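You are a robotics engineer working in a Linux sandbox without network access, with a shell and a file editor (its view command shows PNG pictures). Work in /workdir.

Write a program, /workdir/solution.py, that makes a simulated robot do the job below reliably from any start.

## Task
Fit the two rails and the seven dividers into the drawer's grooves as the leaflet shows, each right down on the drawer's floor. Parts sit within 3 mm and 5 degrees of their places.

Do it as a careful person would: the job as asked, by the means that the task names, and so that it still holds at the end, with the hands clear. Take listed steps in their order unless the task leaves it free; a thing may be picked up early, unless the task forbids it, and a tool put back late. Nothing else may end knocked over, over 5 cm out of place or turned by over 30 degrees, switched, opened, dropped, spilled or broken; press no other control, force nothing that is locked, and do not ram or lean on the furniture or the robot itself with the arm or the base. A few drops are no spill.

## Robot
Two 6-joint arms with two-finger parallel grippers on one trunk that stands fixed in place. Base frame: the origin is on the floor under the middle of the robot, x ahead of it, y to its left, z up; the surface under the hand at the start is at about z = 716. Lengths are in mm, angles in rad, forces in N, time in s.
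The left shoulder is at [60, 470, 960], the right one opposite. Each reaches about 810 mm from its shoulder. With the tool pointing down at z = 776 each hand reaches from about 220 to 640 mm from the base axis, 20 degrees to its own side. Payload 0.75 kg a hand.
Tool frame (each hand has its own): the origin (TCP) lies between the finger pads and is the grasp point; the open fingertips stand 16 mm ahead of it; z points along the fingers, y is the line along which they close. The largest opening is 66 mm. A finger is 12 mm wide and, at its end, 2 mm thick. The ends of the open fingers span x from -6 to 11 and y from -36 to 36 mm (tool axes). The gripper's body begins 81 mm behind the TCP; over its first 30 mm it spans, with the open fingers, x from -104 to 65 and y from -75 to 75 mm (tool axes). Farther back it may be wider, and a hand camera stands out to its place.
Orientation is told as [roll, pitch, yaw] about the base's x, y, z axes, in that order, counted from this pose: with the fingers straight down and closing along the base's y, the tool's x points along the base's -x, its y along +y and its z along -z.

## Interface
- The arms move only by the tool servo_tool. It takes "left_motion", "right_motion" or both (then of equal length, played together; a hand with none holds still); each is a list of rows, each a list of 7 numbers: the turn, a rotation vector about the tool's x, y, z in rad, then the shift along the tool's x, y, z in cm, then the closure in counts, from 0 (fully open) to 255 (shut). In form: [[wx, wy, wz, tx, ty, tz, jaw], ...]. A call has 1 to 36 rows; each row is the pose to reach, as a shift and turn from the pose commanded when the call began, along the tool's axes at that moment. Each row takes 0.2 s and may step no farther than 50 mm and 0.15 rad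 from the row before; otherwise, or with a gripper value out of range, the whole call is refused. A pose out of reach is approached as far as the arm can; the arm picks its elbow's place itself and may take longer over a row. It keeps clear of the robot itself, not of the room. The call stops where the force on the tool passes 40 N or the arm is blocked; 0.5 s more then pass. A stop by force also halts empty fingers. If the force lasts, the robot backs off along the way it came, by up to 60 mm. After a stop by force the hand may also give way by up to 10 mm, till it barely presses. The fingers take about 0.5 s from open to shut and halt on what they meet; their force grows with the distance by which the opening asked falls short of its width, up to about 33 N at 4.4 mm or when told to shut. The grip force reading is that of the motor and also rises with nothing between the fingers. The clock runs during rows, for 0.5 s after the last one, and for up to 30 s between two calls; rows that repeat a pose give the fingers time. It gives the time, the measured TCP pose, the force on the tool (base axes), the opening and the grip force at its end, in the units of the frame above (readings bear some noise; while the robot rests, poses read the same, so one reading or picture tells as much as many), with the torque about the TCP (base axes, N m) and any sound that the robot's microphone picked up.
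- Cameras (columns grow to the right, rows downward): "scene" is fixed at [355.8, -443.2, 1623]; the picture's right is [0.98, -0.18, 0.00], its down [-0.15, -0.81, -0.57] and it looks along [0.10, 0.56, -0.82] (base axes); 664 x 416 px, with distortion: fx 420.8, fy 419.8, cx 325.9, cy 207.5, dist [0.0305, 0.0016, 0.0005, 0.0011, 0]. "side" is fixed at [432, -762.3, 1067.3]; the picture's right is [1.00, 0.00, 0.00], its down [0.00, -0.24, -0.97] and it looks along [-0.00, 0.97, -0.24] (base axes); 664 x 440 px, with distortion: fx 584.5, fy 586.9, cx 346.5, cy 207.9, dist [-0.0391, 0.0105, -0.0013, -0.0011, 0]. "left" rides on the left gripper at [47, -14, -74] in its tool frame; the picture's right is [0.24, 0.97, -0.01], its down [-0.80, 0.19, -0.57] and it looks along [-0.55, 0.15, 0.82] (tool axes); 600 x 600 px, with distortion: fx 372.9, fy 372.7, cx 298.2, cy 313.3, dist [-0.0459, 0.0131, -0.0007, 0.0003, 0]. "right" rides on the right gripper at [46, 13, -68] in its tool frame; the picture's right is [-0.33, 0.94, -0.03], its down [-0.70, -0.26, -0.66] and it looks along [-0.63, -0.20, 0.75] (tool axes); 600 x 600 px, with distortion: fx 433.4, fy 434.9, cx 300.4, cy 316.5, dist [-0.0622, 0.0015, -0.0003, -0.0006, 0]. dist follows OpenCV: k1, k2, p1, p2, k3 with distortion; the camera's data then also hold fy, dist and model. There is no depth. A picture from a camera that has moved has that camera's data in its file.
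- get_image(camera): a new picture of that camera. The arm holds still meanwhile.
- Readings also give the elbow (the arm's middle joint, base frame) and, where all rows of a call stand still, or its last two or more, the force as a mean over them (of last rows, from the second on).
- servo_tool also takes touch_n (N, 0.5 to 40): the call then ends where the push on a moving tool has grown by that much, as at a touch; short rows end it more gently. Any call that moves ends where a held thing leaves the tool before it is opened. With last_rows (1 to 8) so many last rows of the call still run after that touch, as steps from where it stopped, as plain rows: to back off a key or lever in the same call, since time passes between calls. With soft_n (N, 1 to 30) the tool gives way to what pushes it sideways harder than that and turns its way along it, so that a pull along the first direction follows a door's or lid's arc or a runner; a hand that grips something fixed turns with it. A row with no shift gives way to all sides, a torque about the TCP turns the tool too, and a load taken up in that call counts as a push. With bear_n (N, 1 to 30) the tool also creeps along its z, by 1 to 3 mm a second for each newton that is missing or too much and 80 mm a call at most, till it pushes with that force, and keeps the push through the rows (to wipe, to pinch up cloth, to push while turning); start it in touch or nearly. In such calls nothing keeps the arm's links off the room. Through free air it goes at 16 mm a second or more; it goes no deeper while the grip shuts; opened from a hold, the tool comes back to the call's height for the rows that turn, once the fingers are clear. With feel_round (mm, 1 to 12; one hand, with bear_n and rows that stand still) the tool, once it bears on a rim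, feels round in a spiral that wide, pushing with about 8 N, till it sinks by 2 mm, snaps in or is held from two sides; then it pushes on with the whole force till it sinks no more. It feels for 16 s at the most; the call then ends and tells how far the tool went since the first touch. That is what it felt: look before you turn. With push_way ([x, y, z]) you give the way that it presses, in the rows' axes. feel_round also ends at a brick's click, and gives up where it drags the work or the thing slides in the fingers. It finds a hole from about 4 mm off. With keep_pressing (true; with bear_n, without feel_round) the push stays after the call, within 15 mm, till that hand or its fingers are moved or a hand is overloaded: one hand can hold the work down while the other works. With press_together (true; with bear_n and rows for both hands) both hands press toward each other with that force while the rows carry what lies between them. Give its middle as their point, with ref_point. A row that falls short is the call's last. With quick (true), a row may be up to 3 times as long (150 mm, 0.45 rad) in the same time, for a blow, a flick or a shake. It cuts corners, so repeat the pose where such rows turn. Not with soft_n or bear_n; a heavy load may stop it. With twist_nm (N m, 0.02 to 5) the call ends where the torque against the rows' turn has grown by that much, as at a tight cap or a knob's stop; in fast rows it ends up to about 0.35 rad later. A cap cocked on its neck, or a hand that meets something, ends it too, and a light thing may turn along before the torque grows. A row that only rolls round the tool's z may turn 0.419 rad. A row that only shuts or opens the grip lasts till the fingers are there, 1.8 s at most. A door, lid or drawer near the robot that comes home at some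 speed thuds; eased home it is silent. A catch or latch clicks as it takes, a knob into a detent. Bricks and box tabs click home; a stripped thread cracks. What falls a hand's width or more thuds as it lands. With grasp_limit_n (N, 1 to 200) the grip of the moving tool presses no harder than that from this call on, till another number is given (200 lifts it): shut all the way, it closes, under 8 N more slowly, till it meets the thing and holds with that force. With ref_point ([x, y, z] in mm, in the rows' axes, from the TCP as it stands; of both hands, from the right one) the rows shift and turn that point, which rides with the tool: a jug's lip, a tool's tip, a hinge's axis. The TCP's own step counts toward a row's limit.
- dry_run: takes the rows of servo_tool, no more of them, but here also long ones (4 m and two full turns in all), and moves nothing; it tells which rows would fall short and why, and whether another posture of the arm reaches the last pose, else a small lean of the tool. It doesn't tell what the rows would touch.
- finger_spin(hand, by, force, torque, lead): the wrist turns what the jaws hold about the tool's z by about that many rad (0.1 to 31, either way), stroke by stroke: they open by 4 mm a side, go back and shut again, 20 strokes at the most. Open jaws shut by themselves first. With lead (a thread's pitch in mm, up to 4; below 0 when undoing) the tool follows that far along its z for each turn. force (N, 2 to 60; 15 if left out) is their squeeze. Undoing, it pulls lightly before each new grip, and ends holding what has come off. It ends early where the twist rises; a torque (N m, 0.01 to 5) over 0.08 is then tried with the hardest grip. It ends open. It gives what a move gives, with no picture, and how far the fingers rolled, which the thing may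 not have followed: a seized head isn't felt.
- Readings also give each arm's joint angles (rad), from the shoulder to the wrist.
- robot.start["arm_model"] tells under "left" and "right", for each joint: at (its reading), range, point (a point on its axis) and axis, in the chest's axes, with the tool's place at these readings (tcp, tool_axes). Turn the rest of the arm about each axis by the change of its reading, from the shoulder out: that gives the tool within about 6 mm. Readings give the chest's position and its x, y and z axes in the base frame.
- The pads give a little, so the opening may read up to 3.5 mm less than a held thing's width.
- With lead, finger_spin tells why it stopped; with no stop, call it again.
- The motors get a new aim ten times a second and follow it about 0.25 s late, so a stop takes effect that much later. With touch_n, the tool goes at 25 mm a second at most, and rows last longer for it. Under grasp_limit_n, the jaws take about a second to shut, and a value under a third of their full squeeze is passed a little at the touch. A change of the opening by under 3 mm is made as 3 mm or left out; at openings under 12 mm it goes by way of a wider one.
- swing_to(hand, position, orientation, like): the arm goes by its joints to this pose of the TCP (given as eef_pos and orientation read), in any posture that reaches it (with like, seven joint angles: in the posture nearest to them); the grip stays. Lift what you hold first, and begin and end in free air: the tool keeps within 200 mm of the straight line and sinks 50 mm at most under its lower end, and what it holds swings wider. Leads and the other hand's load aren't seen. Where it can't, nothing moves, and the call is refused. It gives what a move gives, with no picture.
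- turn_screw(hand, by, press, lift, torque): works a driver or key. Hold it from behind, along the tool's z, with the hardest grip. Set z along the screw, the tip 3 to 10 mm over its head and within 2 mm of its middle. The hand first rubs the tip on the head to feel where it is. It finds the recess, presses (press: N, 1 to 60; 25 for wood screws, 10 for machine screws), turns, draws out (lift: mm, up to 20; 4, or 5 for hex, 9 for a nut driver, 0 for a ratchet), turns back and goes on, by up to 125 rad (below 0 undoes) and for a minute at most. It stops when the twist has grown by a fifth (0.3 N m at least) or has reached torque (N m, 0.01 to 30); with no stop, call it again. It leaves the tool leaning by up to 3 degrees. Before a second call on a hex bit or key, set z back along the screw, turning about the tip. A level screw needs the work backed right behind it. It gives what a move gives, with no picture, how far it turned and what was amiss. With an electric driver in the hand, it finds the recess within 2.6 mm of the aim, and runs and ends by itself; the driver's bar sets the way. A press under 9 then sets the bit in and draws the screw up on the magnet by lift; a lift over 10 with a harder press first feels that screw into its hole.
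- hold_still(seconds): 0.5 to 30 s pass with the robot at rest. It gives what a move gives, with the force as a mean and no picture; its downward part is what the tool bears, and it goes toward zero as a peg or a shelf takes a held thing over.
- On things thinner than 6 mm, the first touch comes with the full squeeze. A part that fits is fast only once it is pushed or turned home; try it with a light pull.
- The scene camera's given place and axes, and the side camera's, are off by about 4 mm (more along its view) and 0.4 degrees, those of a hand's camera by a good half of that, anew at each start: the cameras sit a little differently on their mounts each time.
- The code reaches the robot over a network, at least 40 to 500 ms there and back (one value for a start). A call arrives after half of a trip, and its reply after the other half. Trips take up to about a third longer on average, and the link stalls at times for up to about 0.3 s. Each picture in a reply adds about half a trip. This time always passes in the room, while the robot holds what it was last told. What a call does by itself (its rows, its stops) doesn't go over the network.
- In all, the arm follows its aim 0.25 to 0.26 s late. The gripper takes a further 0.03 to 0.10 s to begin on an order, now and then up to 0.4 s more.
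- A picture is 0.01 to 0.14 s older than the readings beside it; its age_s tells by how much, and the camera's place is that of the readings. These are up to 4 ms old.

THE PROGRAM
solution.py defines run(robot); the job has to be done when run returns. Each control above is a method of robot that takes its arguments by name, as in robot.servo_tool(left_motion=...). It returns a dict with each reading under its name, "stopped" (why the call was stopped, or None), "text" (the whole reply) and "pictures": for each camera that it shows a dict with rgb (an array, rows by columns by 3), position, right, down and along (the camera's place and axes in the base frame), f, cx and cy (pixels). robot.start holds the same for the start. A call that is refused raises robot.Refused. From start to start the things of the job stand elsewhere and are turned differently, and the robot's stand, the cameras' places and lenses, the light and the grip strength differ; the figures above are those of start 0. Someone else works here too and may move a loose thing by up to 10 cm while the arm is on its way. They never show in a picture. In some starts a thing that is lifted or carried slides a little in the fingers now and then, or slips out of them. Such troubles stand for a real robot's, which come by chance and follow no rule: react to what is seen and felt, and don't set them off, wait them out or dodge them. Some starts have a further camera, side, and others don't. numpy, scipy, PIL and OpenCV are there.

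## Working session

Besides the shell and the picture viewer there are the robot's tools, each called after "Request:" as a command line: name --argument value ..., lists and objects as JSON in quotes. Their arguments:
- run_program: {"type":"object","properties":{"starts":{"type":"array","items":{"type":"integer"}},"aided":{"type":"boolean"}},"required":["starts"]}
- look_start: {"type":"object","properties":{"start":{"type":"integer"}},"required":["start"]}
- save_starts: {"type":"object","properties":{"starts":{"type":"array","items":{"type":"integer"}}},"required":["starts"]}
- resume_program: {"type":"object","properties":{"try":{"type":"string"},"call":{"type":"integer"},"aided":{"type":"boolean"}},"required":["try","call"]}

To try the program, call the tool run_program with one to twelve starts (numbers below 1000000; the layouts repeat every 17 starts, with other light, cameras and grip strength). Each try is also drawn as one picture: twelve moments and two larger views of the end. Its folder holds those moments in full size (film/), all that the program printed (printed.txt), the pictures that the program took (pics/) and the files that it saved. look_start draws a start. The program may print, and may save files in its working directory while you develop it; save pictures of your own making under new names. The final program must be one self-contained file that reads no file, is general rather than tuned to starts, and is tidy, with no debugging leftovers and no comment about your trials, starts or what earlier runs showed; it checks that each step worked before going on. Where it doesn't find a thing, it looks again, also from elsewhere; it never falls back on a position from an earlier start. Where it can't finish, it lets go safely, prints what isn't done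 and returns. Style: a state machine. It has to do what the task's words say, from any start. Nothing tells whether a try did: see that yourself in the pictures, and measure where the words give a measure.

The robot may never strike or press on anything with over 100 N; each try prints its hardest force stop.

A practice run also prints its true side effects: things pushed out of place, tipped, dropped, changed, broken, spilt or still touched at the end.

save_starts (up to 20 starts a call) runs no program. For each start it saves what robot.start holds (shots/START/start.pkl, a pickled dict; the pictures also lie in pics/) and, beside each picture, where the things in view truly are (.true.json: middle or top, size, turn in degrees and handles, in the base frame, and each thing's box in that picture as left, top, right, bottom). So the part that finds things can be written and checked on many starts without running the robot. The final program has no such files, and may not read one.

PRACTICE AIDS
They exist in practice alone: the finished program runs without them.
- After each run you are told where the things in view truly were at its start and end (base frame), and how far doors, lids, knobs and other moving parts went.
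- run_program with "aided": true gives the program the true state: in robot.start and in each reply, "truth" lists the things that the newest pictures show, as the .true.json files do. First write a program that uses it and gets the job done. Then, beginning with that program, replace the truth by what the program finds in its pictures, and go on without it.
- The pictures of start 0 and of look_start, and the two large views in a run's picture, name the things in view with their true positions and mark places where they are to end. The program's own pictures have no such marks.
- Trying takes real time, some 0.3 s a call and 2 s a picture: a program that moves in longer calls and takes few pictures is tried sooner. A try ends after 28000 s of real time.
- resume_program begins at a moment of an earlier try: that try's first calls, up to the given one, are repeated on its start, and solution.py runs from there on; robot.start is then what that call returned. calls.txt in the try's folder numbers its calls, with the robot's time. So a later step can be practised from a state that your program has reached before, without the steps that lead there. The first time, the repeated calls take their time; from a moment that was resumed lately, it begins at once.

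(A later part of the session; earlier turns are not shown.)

```bash
cd /workdir && cat src/2_vision.py
```

```text
# ----------------------------------------------------------------------------------------- vision
# A view is a body's pose in a camera's frame, in units of the kit's scale.

Outline = namedtuple("Outline", "points ways edge step weight")
Fit = namedtuple("Fit", "view information pull support count merit")


def stated_place(data):
    return pose_from_axes(data["position"], [data["right"], data["down"], data["along"]])


class Camera(Frame):
    def __init__(self, belief, name, data, arm=None):
        super().__init__(belief)
        self.name = name
        self.size = np.array(data["rgb"].shape[1::-1])
        self.focal = np.float32([data["f"], data.get("fy", data["f"])])
        self.centre = np.float32([data["cx"], data["cy"]])
        self.distortion = np.float32(data.get("dist", np.zeros(5)))
        self.mount = inverse(arm.start_place) @ stated_place(data) if arm else stated_place(data)
        self.put(arm, self.mount, (1.8, 1.8, 3, .004, .004, .004) if arm else (4, 4, 7, .007, .007, .007))

    def project(self, points):
        depth = np.maximum(points[..., 2], 1e-2)
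        x, y = points[..., 0] / depth, points[..., 1] / depth
        k1, k2, p1, p2, _ = self.distortion
        square = np.minimum(x * x + y * y, 2.5)
        gain = 1 + square * (k1 + k2 * square) + 2 * (p1 * y.clip(-2, 2) + p2 * x.clip(-2, 2))
        return np.stack([x * gain + p2 * square, y * gain + p1 * square], -1) * self.focal + self.centre

    def rays(self, pixels):
        plain = (pixels - self.centre) / self.focal
        return np.c_[cv2.undistortPoints(plain[:, None], np.eye(3), self.distortion)[:, 0], np.ones(len(pixels))]

    def shows(self, points, hidden, screens):
        pixels = self.project(points)
        inside = (points[:, 2] > 10) & (pixels > 3).all(1) & (pixels < self.size - 4).all(1)
        column, row = pixels[inside].astype(int).T
        inside[inside] = ~hidden[row, column]
        inside[inside] = unscreened(points[inside], screens)
        return inside

    def covered_by(self, clouds):
        """The pixels that convex clouds of points, given in the base frame, cover."""
        mask = np.zeros(self.size[::-1], np.uint8)
        into_camera = inverse(self.place)
        for cloud in clouds:
            points = apply(into_camera, cloud)
            points = points[points[:, 2] > 5]
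            if len(points) > 2:
                cv2.fillConvexPoly(mask, cv2.convexHull(self.project(points).astype(np.int32)), 1)
        return cv2.dilate(mask, np.ones((5, 5), np.uint8)) > 0


class Picture:
    """The edge points of a picture, and the matching of shapes to them."""

    BINS = 12

    def __init__(self, camera, rgb, hidden):
        self.camera, self.rgb, self.hidden, self.place = camera, rgb, hidden, camera.place
        smooth = cv2.GaussianBlur(rgb.astype(np.float32), (0, 0), 0.9)
        dx, dy = cv2.Scharr(smooth, -1, 1, 0) / 32, cv2.Scharr(smooth, -1, 0, 1) / 32
        xx, yy, xy = (dx * dx).sum(2), (dy * dy).sum(2), (dx * dy).sum(2)
        total, cos2, sin2 = (cv2.GaussianBlur(term, (0, 0), 1.3) for term in (xx + yy, xx - yy, 2 * xy))
        angle = np.arctan2(sin2, cos2) / 2
        nx, ny = np.cos(angle), np.sin(angle)
        steep = np.sqrt(np.maximum(xx * nx * nx + yy * ny * ny + 2 * xy * nx * ny, 0))
        y, x = np.indices(steep.shape, np.float32)
        far_back, back, ahead, far_ahead = (cv2.remap(steep, x + k * nx, y + k * ny, cv2.INTER_LINEAR)
                                            for k in (-3, -1, 1, 3))
        sharp, grain = steep - np.minimum(far_back, far_ahead), np.median(steep)
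        crest = (steep > ahead) & (steep >= back) & (np.hypot(cos2, sin2) > 0.7 * total) & ~hidden
        crest &= sharp > np.maximum(0.35 * steep, max(2.2 * grain, 1.2))
        crest[:3] = crest[-3:] = crest[:, :3] = crest[:, -3:] = False
        offset = 0.5 * (back - ahead)[crest] / (back - 2 * steep + ahead)[crest]
        self.normals = np.c_[nx[crest], ny[crest]].astype(float)
        self.pixels = np.c_[x[crest], y[crest]] + self.normals * offset[:, None]
        self.strength = sharp[crest] / (sharp[crest] + max(4 * grain, 3.0))

    @cached_property
    def distances(self):
        """Quarter pixels to the nearest edge point of each direction; for all, and for strong ones."""
        angle = np.arctan2(self.normals[:, 1], self.normals[:, 0])
        column, row = np.rint(self.pixels).astype(int).T
        result = np.empty((self.BINS, *self.hidden.shape, 2), np.uint8)
        for way, (level, least) in itertools.product(range(self.BINS), enumerate((0, 0.65))):
            chosen = (np.abs(np.sin(angle - way * np.pi / self.BINS)) < 0.25) & (self.strength > least)
            blank = np.ones(self.hidden.shape, np.uint8)
            blank[row[chosen], column[chosen]] = 0
            result[way, ..., level] = np.minimum(cv2.distanceTransform(blank, cv2.DIST_L2, 3), 63) * 4
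        result[:, [0, -1]] = result[:, :, [0, -1]] = 255
        return result

    def outline(self, shape, view, screens=(), spacing=2.0):
        """Points along the shape's edges that would show; screens are pairs of a view and its boxes."""
        starts, spans = shape.edges[:, 0], shape.edges[:, 1] - shape.edges[:, 0]
        middles = apply(view, starts + spans / 2)
        across = np.linalg.norm(np.cross(unit(middles), spans @ view[:3, :3].T), axis=1)
        seen_length = across * self.camera.focal[0] / np.maximum(np.linalg.norm(middles, axis=1), 60)
        counts = np.where(seen_length > 3, np.rint(seen_length / spacing), 0).astype(int)
        edge = np.repeat(np.arange(len(counts)), counts)
        share = (np.arange(len(edge)) - (np.cumsum(counts) - counts)[edge] + 0.5) / counts[edge]
        points = starts[edge] + spans[edge] * share[:, None]
        shown = self.camera.shows(apply(view, points), self.hidden, [(view, shape.solids), *screens])
        points, edge, eye = points[shown], edge[shown], inverse(view)[:3, 3]
        beside = 0.2 * unit(np.cross(points - eye, spans[edge]))
        crease = np.isfinite(first_hits(eye, points + beside, shape.solids) + first_hits(eye, points - beside, shape.solids))
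        return Outline(points, unit(spans)[edge], edge, np.linalg.norm(spans[edge], axis=1) / counts[edge],
                       np.where(crease & shape.plain, 0.3, 1.0))

    def trace(self, outline, view):
        """The outline's pixels and normals, and how a twist of the body moves each along its normal."""
        placed = apply(view, outline.points)
        pixels = self.camera.project(placed)
        flow = (self.camera.project(placed[:, None] + 0.01 * view[:3, :3].T) - pixels[:, None]) / 0.01
        normals = unit(np.einsum("ni,nij->nj", outline.ways, flow))[:, ::-1] * (-1, 1)
        by_shift = np.einsum("nij,nj->ni", flow, normals)
        return pixels, normals, np.c_[by_shift, np.cross(outline.points, by_shift)]

    def support(self, outline, view, twists, blur):
        """For each twist of the view, the share of the outline that lies on edges."""
        normals = self.trace(outline, view)[1]
        way = np.rint(np.arctan2(normals[:, 1], normals[:, 0]) / np.pi * self.BINS).astype(int) % self.BINS
        turns = (view[:3, :3] @ Rotation.from_rotvec(twists[:, 3:]).as_matrix()).astype(np.float32)
        shifts = apply(view, twists[:, None, :3]).astype(np.float32)
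        pixels = self.camera.project(outline.points.astype(np.float32) @ turns.transpose(0, 2, 1) + shifts)
        pixels = np.rint(pixels).clip(0, self.camera.size - 1).astype(int)
        nearness = np.exp(-0.5 * (np.arange(256, dtype=np.float32) / (4 * blur)) ** 2) / 2
        found = nearness[self.distances[way, pixels[..., 1], pixels[..., 0]]]
        return (found[..., 0] + found[..., 1]) @ outline.weight / outline.weight.sum()

    def search(self, outline, view, prior):
        """A few distinct twists within the prior that lay the outline on edges, found coarse to fine."""
        few = RANDOM.permutation(len(outline.points))[:250]
        outline = Outline(*(field[few] for field in outline))
        slopes = self.trace(outline, view)[2]
        metric, firmness = slopes.T @ slopes / len(slopes), np.linalg.inv(prior)
        spread = np.sqrt(np.trace(metric @ prior))
        seeds, scatter, blur = np.zeros((1, 6)), 1.5 * prior, np.clip(spread / 2.5, 1.2, 14)
        while spread > 0.8 and blur > 0.8:
            steps = RANDOM.normal(size=(int(np.clip(200 * spread, 400, 3000)), 6)) @ np.linalg.cholesky(scatter).T
            slides = np.eye(6)[RANDOM.integers(3, size=240)] * RANDOM.normal(size=(240, 1)) * np.sqrt(2 * np.diag(prior))
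            steps = np.r_[np.zeros_like(seeds), slides, steps]
            trials = np.resize(seeds, steps.shape) + steps
            merit = self.support(outline, view, trials, blur) - 0.003 * (trials @ firmness * trials).sum(1)
            trials, seeds = trials[np.argsort(-merit)[:150]], []
            while len(trials) and len(seeds) < 6:
                seeds.append(trials[0])
                apart = trials - trials[0]
                trials = trials[(apart @ metric * apart).sum(1) > (blur + 1) ** 2]
            seeds, scatter, blur = np.array(seeds), np.linalg.inv(4 * metric / blur ** 2 + 2 * firmness), 0.7 * blur
        return seeds[:3]

    def within(self, pixels, margin):
        """The indices of the edge points in the box around these pixels."""
        return np.flatnonzero(((self.pixels > pixels.min(0) - margin) & (self.pixels < pixels.max(0) + margin)).all(1))

    def pair_up(self, pixels, normals, radius):
        """Edge points near traced ones: their indices, those of their partners, and the gaps."""
        def keys(spots, ways):
            return np.c_[spots, reach * 1.5 * (ways[:, 0] ** 2 - ways[:, 1] ** 2), reach * 3 * ways.prod(1)]

        reach = radius + 2.5
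        near = self.within(pixels, reach)
        partners = cKDTree(keys(pixels, normals)).query(keys(self.pixels[near], self.normals[near]), k=4,
                                                        distance_upper_bound=1.1 * reach)[1]
        near, partners = near[partners[:, 0] < len(pixels)], partners[partners[:, 0] < len(pixels)]
        partners = np.where(partners < len(pixels), partners, partners[:, :1])
        gaps = ((self.pixels[near, None] - pixels[partners]) * normals[partners]).sum(2)
        best = np.arange(len(near)), np.abs(gaps).argmin(1)
        partners, gaps = partners[best], gaps[best]
        good = (np.abs(gaps) < radius) & (np.abs((self.normals[near] * normals[partners]).sum(1)) > 0.965)
        return near[good], partners[good], gaps[good]

    def refine(self, outline, view, offset, prior):
        """Draws the outline onto the edge points by least squares. Errors along one edge are shared."""
        firmness = np.linalg.inv(prior)
        depth = np.linalg.norm(apply(view, outline.points), axis=1)
        shared = 0.15 ** 2 + (0.1 * self.camera.focal[0] / depth) ** 2
        for radius in (3.0, 2.0, 1.5, 1.5, 1.5):
            fitted = twisted(view, offset)
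            pixels, normals, slopes = self.trace(outline, fitted)
            found, partners, gaps = self.pair_up(pixels, normals, radius)
            weights, edge = self.strength[found] * (1 - (gaps / radius) ** 2) ** 2, outline.edge[partners]
            weights = weights / (0.5 ** 2 + shared[partners] * 2 * np.bincount(outline.edge)[edge])
            information = slopes[partners].T * weights @ slopes[partners]
            pull = slopes[partners].T @ (weights * gaps)
            offset = offset + np.linalg.solve(information + firmness, pull - firmness @ offset)
        support = self.support(outline, view, offset[None], 1.2)[0]
        return Fit(fitted, information, pull, support, len(depth), support - 0.003 * offset @ firmness @ offset)

    def clutter(self, shape, outline, view, screens):
        """The length of edges on the plain upper faces of the shape, as a share of its outline."""
        pixels, back = self.trace(outline, view)[0], inverse(view)
        stray = self.within(pixels, 0)
        stray = stray[cKDTree(pixels).query(self.pixels[stray])[0] > 3]
        if not len(stray):
            return 0.0
        rays = self.camera.rays(self.pixels[stray])
        depths = first_hits(back[:3, 3], apply(back, rays), shape.solids)
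        hit = np.isfinite(depths)
        stray, spots = stray[hit], rays[hit] * depths[hit, None]
        counted = unscreened(spots, screens) & (apply(back, spots)[:, 2] > -10)
        return (self.strength[stray] ** 2) @ counted / (2 * outline.weight.sum())

    def match(self, shape, view, prior, screens=()):
        """The best fit of the shape about the given view, or None where too little would show to be sure."""
        prior = prior + np.diag([1e-4] * 3 + [1e-9] * 3)
        outline = self.outline(shape, view, screens)
        slopes = self.trace(outline, view)[2]
        if len(slopes) < 20 or len(slopes) < 15 * np.sqrt((slopes @ prior * slopes).sum(1).mean()):
            return None
        fits = []
        for offset in self.search(outline, view, prior):
            if offset.any():
                outline = self.outline(shape, twisted(view, offset), screens)
            if len(outline.points) >= 20:
                fit = self.refine(outline, view, offset, prior)
                clutter = self.clutter(shape, outline, fit.view, screens) if shape.plain else 0
                fits.append(fit._replace(merit=fit.merit - 0.7 * clutter))
        return max(fits, key=lambda fit: fit.merit, default=None)

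    def cast(self, plane):
        """The edge points cast onto a plane's z = 0: rows of x, y and the stroke that each stands for."""
        eye = inverse(plane) @ self.place
        rays = [self.camera.rays(self.pixels + k * self.normals[:, ::-1] * (-1, 1)) @ eye[:3, :3].T for k in (0, 1)]
        down = unit(rays[0])[:, 2] < -0.3
        here, there = (eye[:2, 3] - ray[down, :2] * eye[2, 3] / ray[down, 2:] for ray in rays)
        return np.c_[here, there - here]


def rectangles(pictures, plane, reach, size, cell, yaws):
    """Poses in the plane, best first, at which the pictures show the sides of a rectangle."""
    strokes = np.concatenate([picture.cast(plane) for picture in pictures])
    reach = reach + size[0] / 2
    strokes = strokes[np.hypot(*strokes[:, :2].T) < reach - cell]
    angles, lengths = np.arctan2(strokes[:, 3], strokes[:, 2]), np.hypot(*strokes[:, 2:].T)
    cells, halves = int(2 * reach / cell) + 1, np.rint(np.array(size) / (2 * cell)).astype(int)
    peaks = []
    for yaw in yaws:
        turn = pose(turn=(0, 0, yaw))
        index = np.rint((strokes[:, :2] @ turn[:2, :2] + reach) / cell).astype(int)
        score = np.zeros((cells, cells), np.float32)
        for along, across in ((0, 1), (1, 0)):
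            chosen = np.abs(np.sin(angles - yaw - along * np.pi / 2)) < 0.15
            ink = np.bincount(index[chosen, across] * cells + index[chosen, along], lengths[chosen] / cell, cells ** 2)
            ink = cv2.GaussianBlur(ink.reshape(cells, cells).astype(np.float32), (3, 3), 0)
            side = np.sqrt(np.abs(cv2.boxFilter(np.minimum(ink, len(pictures) / 2), -1,
                                                (2 * int(halves[along]) + 1, 1), normalize=False)))
            both = np.roll(side, halves[across], 0) + np.roll(side, -halves[across], 0)
            score += both if along else both.T
        tops = np.argwhere((score == cv2.dilate(score, np.ones((9, 9), np.uint8))) & (score > 0.4 * score.max()))
        peaks += [(score[i, j], i, j, turn) for i, j in tops]
    kept = []
    for _, i, j, turn in sorted(peaks, key=lambda peak: -peak[0]):
        place = turn @ pose((i * cell - reach, j * cell - reach, 0))
        if all((np.abs(apply(back, place[:3, 3])[:2]) > (8 * cell, 5 * cell)).any() or abs(back[1, :3] @ place[:3, 0]) > 0.4
               for back in kept):
            kept.append(inverse(place))
            yield plane @ place
```

```bash
cd /workdir && cat src/4_world.py
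```

```text
# ------------------------------------------------------------------------------------------ world

class Slot:
    """A place that the leaflet gives to a part."""

    def __init__(self, world, kind, lane, groove):
        self.world, self.kind, self.lane, self.groove = world, kind, lane, groove
        self.part, self.checked = None, False

    def __str__(self):
        return f"rail {self.lane + 1}" if self.kind == "rail" else f"{self.kind} divider in groove {self.groove}"

    @property
    def mouths(self):
        """Where its two grooves end at the top, in the drawer's frame; the one to enter first leads."""
        scale = self.world.scale.value
        if self.kind == "rail":
            return scale * np.array([(RAIL_X[self.lane], side * HALF_LENGTH, WALL_TOP) for side in (-1, 1)])
        y = PITCH * (3 - self.groove)
        ends = [(RAIL_X[lane] - side * RAIL_CORE, y, FLOOR + HEIGHT) if lane in (0, 1) else (side * HALF_WIDTH, y, WALL_TOP)
                for side, lane in ((-1, self.lane - 1), (1, self.lane))]
        return scale * np.array(sorted(ends, key=lambda end: -end[2]))

    @property
    def rims(self):
        """The heights of the mouths above the drawer's floor."""
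        return self.mouths[:, 2] - FLOOR * self.world.scale.value

    @property
    def entry_heights(self):
        """Heights of a part's lower corners: over the slot, with the leading one in, and with both in."""
        rims = self.rims
        stagger = 12 if self.kind == "rail" else max(rims[0] - rims[1], 8)
        over = rims + (3, 3 + stagger)
        return over, over - stagger, rims[1] + 2 - stagger - np.array([min(over[1] - over[0], 3.5), 0])

    @property
    def place(self):
        a, b = self.mouths
        middle = (*(a + b)[:2] / 2, (FLOOR + HEIGHT / 2) * self.world.scale.value)
        return self.world.drawer.place @ pose(middle, (0, 0, np.arctan2(b[1] - a[1], b[0] - a[0])))

    def feet(self, place):
        """How far the two lower corners of a part at this place are from where they belong."""
        length, _, height = self.world.size(self.kind)
        ends = np.array([(-length, 0, -height), (length, 0, -height)]) / 2
        return apply(inverse(self.place) @ place, ends) - ends

    def is_down(self):
        return self.feet(self.part.place)[:, 2].max() < 2.0

    def stance(self, heights, shift=0.0, sideways=(0, 0)):
        """The pose of a part that has its lower corners so high, and so far along and beside the slot."""
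        length, _, height = self.world.size(self.kind)
        turn = np.array([0, heights[0] - heights[1], sideways[1] - sideways[0]]) / length
        return self.place @ pose((shift, np.mean(sideways), np.mean(heights) - height / 2), turn) @ pose((0, 0, height / 2))


class World:
    """What is known of the robot and the things, and how pictures add to it."""

    DRAWER_SEEN, PART_SEEN, PART_FOUND = 0.41, 0.24, 0.36

    def __init__(self, robot):
        self.robot, self.belief = robot, Belief()
        self.scale = Scale(self.belief)
        self.arms = [Arm(robot, side, self.belief) for side in ("left", "right")]
        self.fixed_cameras = [Camera(self.belief, name, robot.start["pictures"][name])
                              for name in ("scene", "side") if name in robot.start["pictures"]]
        self.drawer = Body(self.belief, "drawer", drawer_shape())
        self.parts = [Body(self.belief, kind, SHAPES[kind]) for kind, _, _ in LEAFLET]
        self.slots = [Slot(self, *step) for step in LEAFLET]
        for arm in self.arms:
            self.sight_fingers(arm)

    def other(self, arm):
        return self.arms[arm is self.arms[0]]

    def size(self, kind):
        return self.scale.value * np.array(SIZES[kind])

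    def bodies(self, but=None):
        return [body for body in (self.drawer, *self.parts) if body.known and body is not but]

    def loose_parts(self):
        return [part for part in self.parts if all(slot.part is not part for slot in self.slots)]

    def obstacles(self, but=None, more=()):
        """The things, the room and the robot's fixed parts; more are further poses with boxes."""
        items = [(body.place, body.shape.bulk * self.scale.value, 0) for body in self.bodies(but)]
        items += [(place, boxes, 10) for place, boxes in more]
        deck, mast = [(-240, -610, 700), (DECK_FRONT, 610, DECK_TOP)], [(-250, -50, 800), (-150, 50, 1800)]
        bases = [(arm.shoulder - (100, 100, 130), arm.shoulder + (100, 100, -75)) for arm in self.arms]
        items.append((pose(), [deck, mast, *bases], 1))
        if self.drawer.known:
            table, riser = [(-900, -1200, -300), (900, 1200, -BOARD[2])], [(172, -245, -15), (380, 245, 60)]
            leaflet = self.drawer.place @ pose((176, 0, 57), (0, -0.94, 0))
            ys = apply(self.drawer.place, corners(np.negative(BOARD), BOARD))[:, 1]
            room = [[(260, -900, 0), (900, min(ys.min() - 70, -480), 1300)], [(260, max(ys.max() + 70, 480), 0), (900, 900, 1300)]]
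            items += [(self.drawer.place, [table, riser], 0), (leaflet, [[(0, -240, -80), (335, 240, 0)]], 12),
                      (pose(), room, 0)]
        else:
            items.append((pose(), [[(DECK_FRONT, -900, 0), (1200, 900, 880)], [(500, -900, 0), (1200, 900, 1100)]], 0))
        return obstacles_from(items)

    def view(self, eye, place):
        result = inverse(eye) @ place
        result[:3, 3] /= self.scale.value
        return result

    def screens(self, eye, but=None):
        return [(self.view(eye, body.place), body.shape.solids) for body in self.bodies(but)]

    def look(self, camera):
        data = self.robot.get_image(camera=camera.name)["pictures"][camera.name]
        if camera.parent:
            camera.parent.note_place(stated_place(data) @ inverse(camera.mount))
        clouds = []
        for arm in self.arms:
            fingers, links = arm.clouds(arm.joints, arm.opening)
            clouds += fingers if arm is camera.parent else fingers + links
        return Picture(camera, data["rgb"], camera.covered_by(clouds))

    def sight_fingers(self, arm):
        """Measures how a hand's camera sits by the open fingers in its first picture."""
        def predict():
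            slope = np.zeros((6, Belief.SIZE))
            slope[:, arm.camera.span] = -adjoint(arm.camera.local)
            return inverse(arm.camera.local), slope

        rgb = self.robot.start["pictures"][arm.side]["rgb"]
        view, slope = predict()
        fit = Picture(arm.camera, rgb, np.zeros(rgb.shape[:2], bool)).match(
            fingers_shape(arm.opening), view, slope @ self.belief.covariance @ slope.T)
        if fit and fit.merit > 0.6:
            self.belief.fuse(predict, fit)
            arm.camera.loosen((0.4, 0.4, 0.6, 0.002, 0.002, 0.001))
        log('FINGERS', fit.merit, twist(inverse(arm.camera.mount) @ arm.camera.local) * (1, 1, 1, 1e3, 1e3, 1e3))  #dbg

    def predict(self, camera, body):
        """The body's expected view, and the derivative of its twist by the state."""
        view = self.view(camera.place, body.place)
        slope = adjoint(inverse(body.place)) @ (body.slope() - camera.slope())
        slope[:3] /= self.scale.value
        slope[:3, self.scale.span.start] = inverse(view)[:3, 3]
        return view, slope

    def match(self, picture, body, spread=np.zeros(6)):
        view, slope = self.predict(picture.camera, body)
        prior = slope @ self.belief.covariance @ slope.T + np.diag(np.square(spread))
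        return picture.match(body.shape, view, prior, self.screens(picture.camera.place, body))

    def locate(self, picture, body, jolt=None):
        """Measures a body in the newest picture: True if it is there, False if not, None if out of sight.

        jolt is the spread of a sudden shift that the body may or may not have made.
        """
        fit, least = self.match(picture, body), self.DRAWER_SEEN if body is self.drawer else self.PART_SEEN
        jolted = None if jolt is None else self.match(picture, body, jolt)
        if jolted and jolted.merit > max(least, fit.merit if fit else 0) + 0.1:
            log('jolt', body.kind, fit and fit.merit, jolted.merit, twist(inverse(self.predict(picture.camera, body)[0]) @ jolted.view) * (1, 1, 1, 1e3, 1e3, 1e3))  #dbg
            body.loosen(jolt)
            fit = jolted
        if fit is None or fit.count < 150 and body is self.drawer:
            return None
        view, slope = self.predict(picture.camera, body); d = twist(inverse(view) @ fit.view)  #dbg
        log('  see', picture.camera.name, body.kind, 'n', fit.count, 'sup', fit.support, 'merit', fit.merit, d * (1, 1, 1, 1e3, 1e3, 1e3))  #dbg
        spy(self, picture, body, fit)  #dbg
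        if fit.merit < least:
            return False
        self.belief.fuse(lambda: self.predict(picture.camera, body), fit)
        picture.place = picture.camera.place
        rec('see', cam=picture.camera.name, kind=body.kind, view=self.view(picture.place, body.place), place=body.place, eye=picture.place, scale=self.scale.value, parent=type(body.parent).__name__, others=[(b.kind, self.view(picture.place, b.place)) for b in self.bodies(body)], arms=[(a.joints, a.opening, a.camera.local) for a in self.arms], sup=fit.support, n=fit.count)  #dbg
        return True

    def find_drawer(self):
        """Searches every camera's picture for the drawer's rim, and takes the place where most of it fits."""
        def evidence(find):
            self.drawer.put(None, raised(find[1], -WALL_TOP), (25, 25, 9, 3e-4, 3e-4, 0.06))
            fit = self.match(find[0], self.drawer)
            return fit.count * (fit.merit - self.DRAWER_SEEN) if fit else -np.inf

        plane, rim = pose((460, 0, TABLE_ABOUT + BOARD[2] + WALL_TOP)), (2 * HALF_WIDTH + WALL, 2 * HALF_LENGTH + WALL)
        pictures = [self.look(camera) for camera in (self.fixed_cameras[0], *(arm.camera for arm in self.arms))]
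        finds = [(picture, place) for picture in pictures
                 for place in itertools.islice(rectangles([picture], plane, 380, rim, 5, np.arange(-0.7, 0.7, 0.03)), 4)]
        best = max(finds, key=evidence, default=None)
        self.drawer.known = bool(best and evidence(best) > 60 and self.locate(best[0], self.drawer))
        for picture in pictures:
            if self.drawer.known and picture is not best[0]:
                self.locate(picture, self.drawer)
        return self.drawer.known

    def weigh(self, pictures, kind, place):
        """Shifts a supposed part on its support till it fits the pictures best: evidence, support and pose."""
        sights = []
        for picture in pictures:
            view = self.view(picture.place, place)
            outline = picture.outline(SHAPES[kind], view, self.screens(picture.place), 4.0)
            if len(outline.points) > 5:
                sights.append((picture, outline, view))
        if len(sights) < 2:
            return 0, 0, place
        best, lengths = np.zeros(6), np.array([outline.step @ outline.weight for _, outline, _ in sights])
        for blur in (3.0, 2.0, 1.4):
            trials = best + RANDOM.normal(size=(150, 6)) * (4, 1.5, 0, 0, 0, 3 / SIZES[kind][0]) * blur ** 2 / 9
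            shown = lengths @ [picture.support(outline, view, trials, blur) for picture, outline, view in sights]
            best = trials[shown.argmax()]
        return shown.max() - 0.25 * lengths.sum(), shown.max() / lengths.sum(), twisted(place, best)

    def find_standing(self, pictures, parts, ground, reach):
        """Searches the pictures for these parts, standing on the plane ground."""
        scale, finds = self.scale.value, []
        for kind in sorted({part.kind for part in parts}):
            length, thickness, height = self.size(kind)
            cell, step = (2.5, 0.015) if kind == "rail" else (1.5, 0.04)
            tops = rectangles(pictures, raised(ground, height), reach, (length, thickness), cell, np.arange(0, np.pi, step))
            for top in itertools.islice(tops, 18):
                finds.append((*self.weigh(pictures, kind, raised(top, -height / 2)), kind))
        for evidence, support, place, kind in sorted(finds, key=lambda find: -find[0]):
            part = next((part for part in parts if part.kind == kind and not part.known), None)
            half = self.size(kind) / 2 * (0.9, 0.9, 0.5)
            free = gaps_to(self.obstacles(), apply(place, lattice(corners(-half, half), 4))).min() > 0
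            if support > .33 and (free or part): log('  cand', kind, evidence, support, place[:3, 3], twist(place)[5], 'free' if free else '', 'TAKEN' if part and free and support > self.PART_FOUND else '')  #dbg
            if part and free and support > self.PART_FOUND:
                self.rest(part, place, (1.5, 1, 0.2, 0.003, 0.001, 2 / SIZES[kind][0]))

    def seat(self, part, slot):
        slot.part, length = part, SIZES[part.kind][0]
        self.rest(part, slot.place, (0.3, 0.25, 1.5, 0.006, 1 / length, 0.4 / length))

    def rest(self, part, place, spread):
        part.put(self.drawer, inverse(self.drawer.place) @ place, spread)
        part.known = True
```

```bash
cd /workdir && cat src/5_plan.py
```

```text
# --------------------------------------------------------------------------------------- planning

Leg = namedtuple("Leg", "cost arm part grasp source_turn target target_turn gap")
Option = namedtuple("Option", "cost turn gap")

DOWN = pose(turn=(0, np.pi, 0))
JAW_ROOM = 8.0                  # how much wider than a part the jaws open among the others
HAND_OVER_COST = 1.5
RAIL_GRIPS = (-30, -18, 20, 30)  # places along a rail that lie between its grooves
STAGES = [pose((70, y, DECK_TOP), (0, 0, np.pi / 2 + yaw)) for yaw in (0, -0.55, 0.55) for y in (0, -130, 130)]


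def lift_for(kind):
    """How far above its place a part is clear of what stands around."""
    return 105.0 if kind == "rail" else 72.0


class Planner:
    """Chooses grasps, routes and viewpoints."""

    def __init__(self, world):
        self.world = world
        self.whim = 0.0         # a random share in the costs, so that a second attempt differs from the first

    def grasps(self, kind, depths=(26, 20, 15, 10)):
        """Costs and tool poses on a part, the cheapest first: by its faces, from above, leaning along it."""
        length, _, height = self.world.size(kind)
        offsets = (*np.linspace(13 - length / 2, length / 2 - 13, 5), 8 - length / 2)
        result = []
        for lean, offset, depth in itertools.product(np.arange(-0.48, 1.15, 0.08),
                                                     RAIL_GRIPS if kind == "rail" else offsets, depths):
            tool = pose((offset, 0, height / 2 - depth), (0, -lean, 0)) @ DOWN @ pose(-Arm.FINGERTIP)
            cost = 1.5 * lean ** 2 + 2 * (offset / length) ** 2 + 12 * (offset / length) ** 4 + 0.003 * (26 - depth) ** 2
            result.append((cost + self.whim * RANDOM.random(), tool))
        return sorted(result, key=lambda grasp: grasp[0])

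    def option(self, arm, kind, place, grasp, obstacles, gaps):
        """The best way round to have a part in this grasp at a place, or the least of gaps above it."""
        best = Option(np.inf, None, 0)
        opening = self.world.size(kind)[1] + JAW_ROOM
        for turn in HALF_TURNS:
            tool = place @ turn @ grasp
            above = arm.reach(raised(tool, lift_for(kind)), spare=0.5)
            if above is None or arm.clearance(above, OPEN, obstacles) < 5:
                continue
            for gap in gaps:
                joints = arm.reach(raised(tool, gap), spare=0.5)
                room = -1 if joints is None else arm.clearance(joints, opening, obstacles)
                if room > 0:
                    lack = 1 - np.minimum(arm.spare(joints), arm.spare(above))
                    cost = (0.3 * np.exp(lack) + 0.2 * np.exp(4 * lack)).sum()
                    cost += 0.8 * np.exp(-room / 2.5) + 0.15 * np.sqrt(gap) + (gap / 40) ** 4
                    best = min(best, Option(cost, turn, gap), key=lambda option: option.cost)
                    break
        return best

    def next_leg(self, slot, parts):
        """The first leg of the best way of one of the parts into the slot, straight or by the deck."""
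        world, kind, grasps = self.world, slot.kind, self.grasps(slot.kind)

        def options(place, part=None, gaps=(0,)):
            obstacles = world.obstacles(part)
            return lru_cache(None)(lambda arm, number: self.option(arm, kind, place, grasps[number][1], obstacles, gaps))

        def improve(best, part, takes, target, gives, extra=0.0):
            for (number, (cost, grasp)), arm in itertools.product(enumerate(grasps), world.arms):
                if extra + cost < best.cost and extra + cost + gives(arm, number).cost < best.cost:
                    take, give = takes(arm, number), gives(arm, number)
                    leg = Leg(extra + cost + take.cost + give.cost, arm, part, grasp, take.turn, target, give.turn, give.gap)
                    best = min(best, leg, key=lambda leg: leg.cost)
            return best

        best = nothing = Leg(np.inf, *[None] * 7)
        fits = options(slot.place, gaps=range(0, 41, 4))
        sources = [(part, options(part.place, part)) for part in parts]
        for source in sources:
            best = improve(best, *source, None, fits)
        for stage in STAGES if best.cost > HAND_OVER_COST else ():
            stage = raised(stage, world.size(kind)[2] / 2)
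            there = options(stage)
            onward = improve(nothing, None, there, None, fits, HAND_OVER_COST).cost
            for source in sources:
                best = improve(best, *source, stage, there, onward)
        return None if best is nothing else best

    def touch(self, slot):
        """An arm, and its tool's pose with the fingertips on a part in this slot; or None."""
        obstacles, best = self.world.obstacles(slot.part), (np.inf, None)
        for (cost, grasp), arm in itertools.product(self.grasps(slot.kind, depths=(0,)), self.world.arms):
            if cost < best[0]:
                option = self.option(arm, slot.kind, slot.place, grasp, obstacles, range(0, 31, 3))
                if cost + option.cost + option.gap < best[0]:
                    best = cost + option.cost + option.gap, (arm, raised(slot.place @ option.turn @ grasp, option.gap))
        return best[1]

    def route(self, arm, goal):
        """Joint angles to go through that keep the arm and its load clear of everything, or None."""
        world, other, start = self.world, self.world.other(arm), arm.joints
        obstacles, cargo = world.obstacles(arm.held, other.boxes(other.joints)), None
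        if arm.held:
            half = world.size(arm.held.kind) / 2
            cargo = apply(arm.held.local, lattice(corners(-half, half), 12))

        def room(joints):
            return arm.clearance(joints, arm.opening, obstacles, cargo)

        def clear(a, b):
            for joints in np.linspace(b, a, int(np.abs(b - a) @ (24, 24, 16, 8, 8, 6)) + 1, endpoint=False):
                spot = arm.tool(joints)[:3, 3]
                if room(joints) < min(20, *(least - 2 + 0.2 * np.linalg.norm(spot - end) for end, least in ends)):
                    return False
            return True

        if room(goal) < min(15, arm.clearance(goal, arm.opening, world.obstacles(arm.held), cargo)):
            return None
        ends = [(arm.tool(joints)[:3, 3], room(joints)) for joints in (start, goal)]
        if clear(start, goal):
            return [goal]
        for attempt in range(80):
            detours = (0, -0.1 * (attempt % 4 + 1), 0, 0, 0, 0) + RANDOM.normal(size=(2, 6)) * 0.02 * (attempt // 4)
            first, second = np.clip((start, goal) + detours, Arm.LOWEST, Arm.HIGHEST)
            if clear(start, first) and clear(goal, second) and clear(first, second):
                return [first, second, goal]
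        return None

    def viewpoint(self, arm, points, distances, liking, more=(), weights=None):
        """Joint angles from which the arm's camera sees the points well, and which of them it sees.

        liking rates joint angles with the camera's pose; more are further poses with boxes in the way.
        """
        world, camera, target = self.world, arm.camera, np.average(points, 0, weights)
        hidden = camera.covered_by(arm.clouds(arm.joints, OPEN)[0])
        screens = [(body.place, body.shape.bulk * world.scale.value) for body in world.bodies()
                   if body.parent not in world.arms] + list(more)
        bearing = pose(turn=(0, 0, np.arctan2(*(target - arm.shoulder)[1::-1])))
        choices = [arm.joints]
        for _ in range(3000):
            sideways, outward, roll, right, down = RANDOM.uniform((-.6, -1.2, -1.8, -.25, -.6), (.6, .4, 1.8, .25, .1))
            tool = bearing @ pose(turn=(sideways, outward, 0)) @ pose(turn=(0, 0, roll)) @ DOWN
            spot = unit(np.array([right, down, 1])) * RANDOM.uniform(*distances)
            joints = arm.reach(pose(target - apply(tool @ camera.local, spot)) @ tool, spare=1.4)
            choices += [] if joints is None else [joints]
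            if len(choices) > 400:
                break
        rated = []
        for joints in choices:
            eye = arm.tool(joints) @ camera.local
            back = inverse(eye)
            shown = camera.shows(apply(back, points), hidden, [(back @ place, boxes) for place, boxes in screens])
            rated.append((np.average(shown, weights=weights) + liking(joints, eye), joints, shown))
        obstacles = world.obstacles(more=more)
        doubt = np.sqrt(np.trace((lambda slope: slope @ world.belief.covariance @ slope.T)(
            (adjoint(inverse(arm.place)) @ arm.slope())[:3])))
        for rating, joints, shown in sorted(rated, key=lambda entry: -entry[0]):
            if arm.clearance(joints, OPEN, obstacles) > 22 + 1.5 * doubt:
                log('  viewpoint', arm.side, rating, shown.mean(), joints, 'doubt', doubt)  #dbg
                return joints, shown
        raise Hindered(f"the {arm.side} camera has no clear viewpoint")
```

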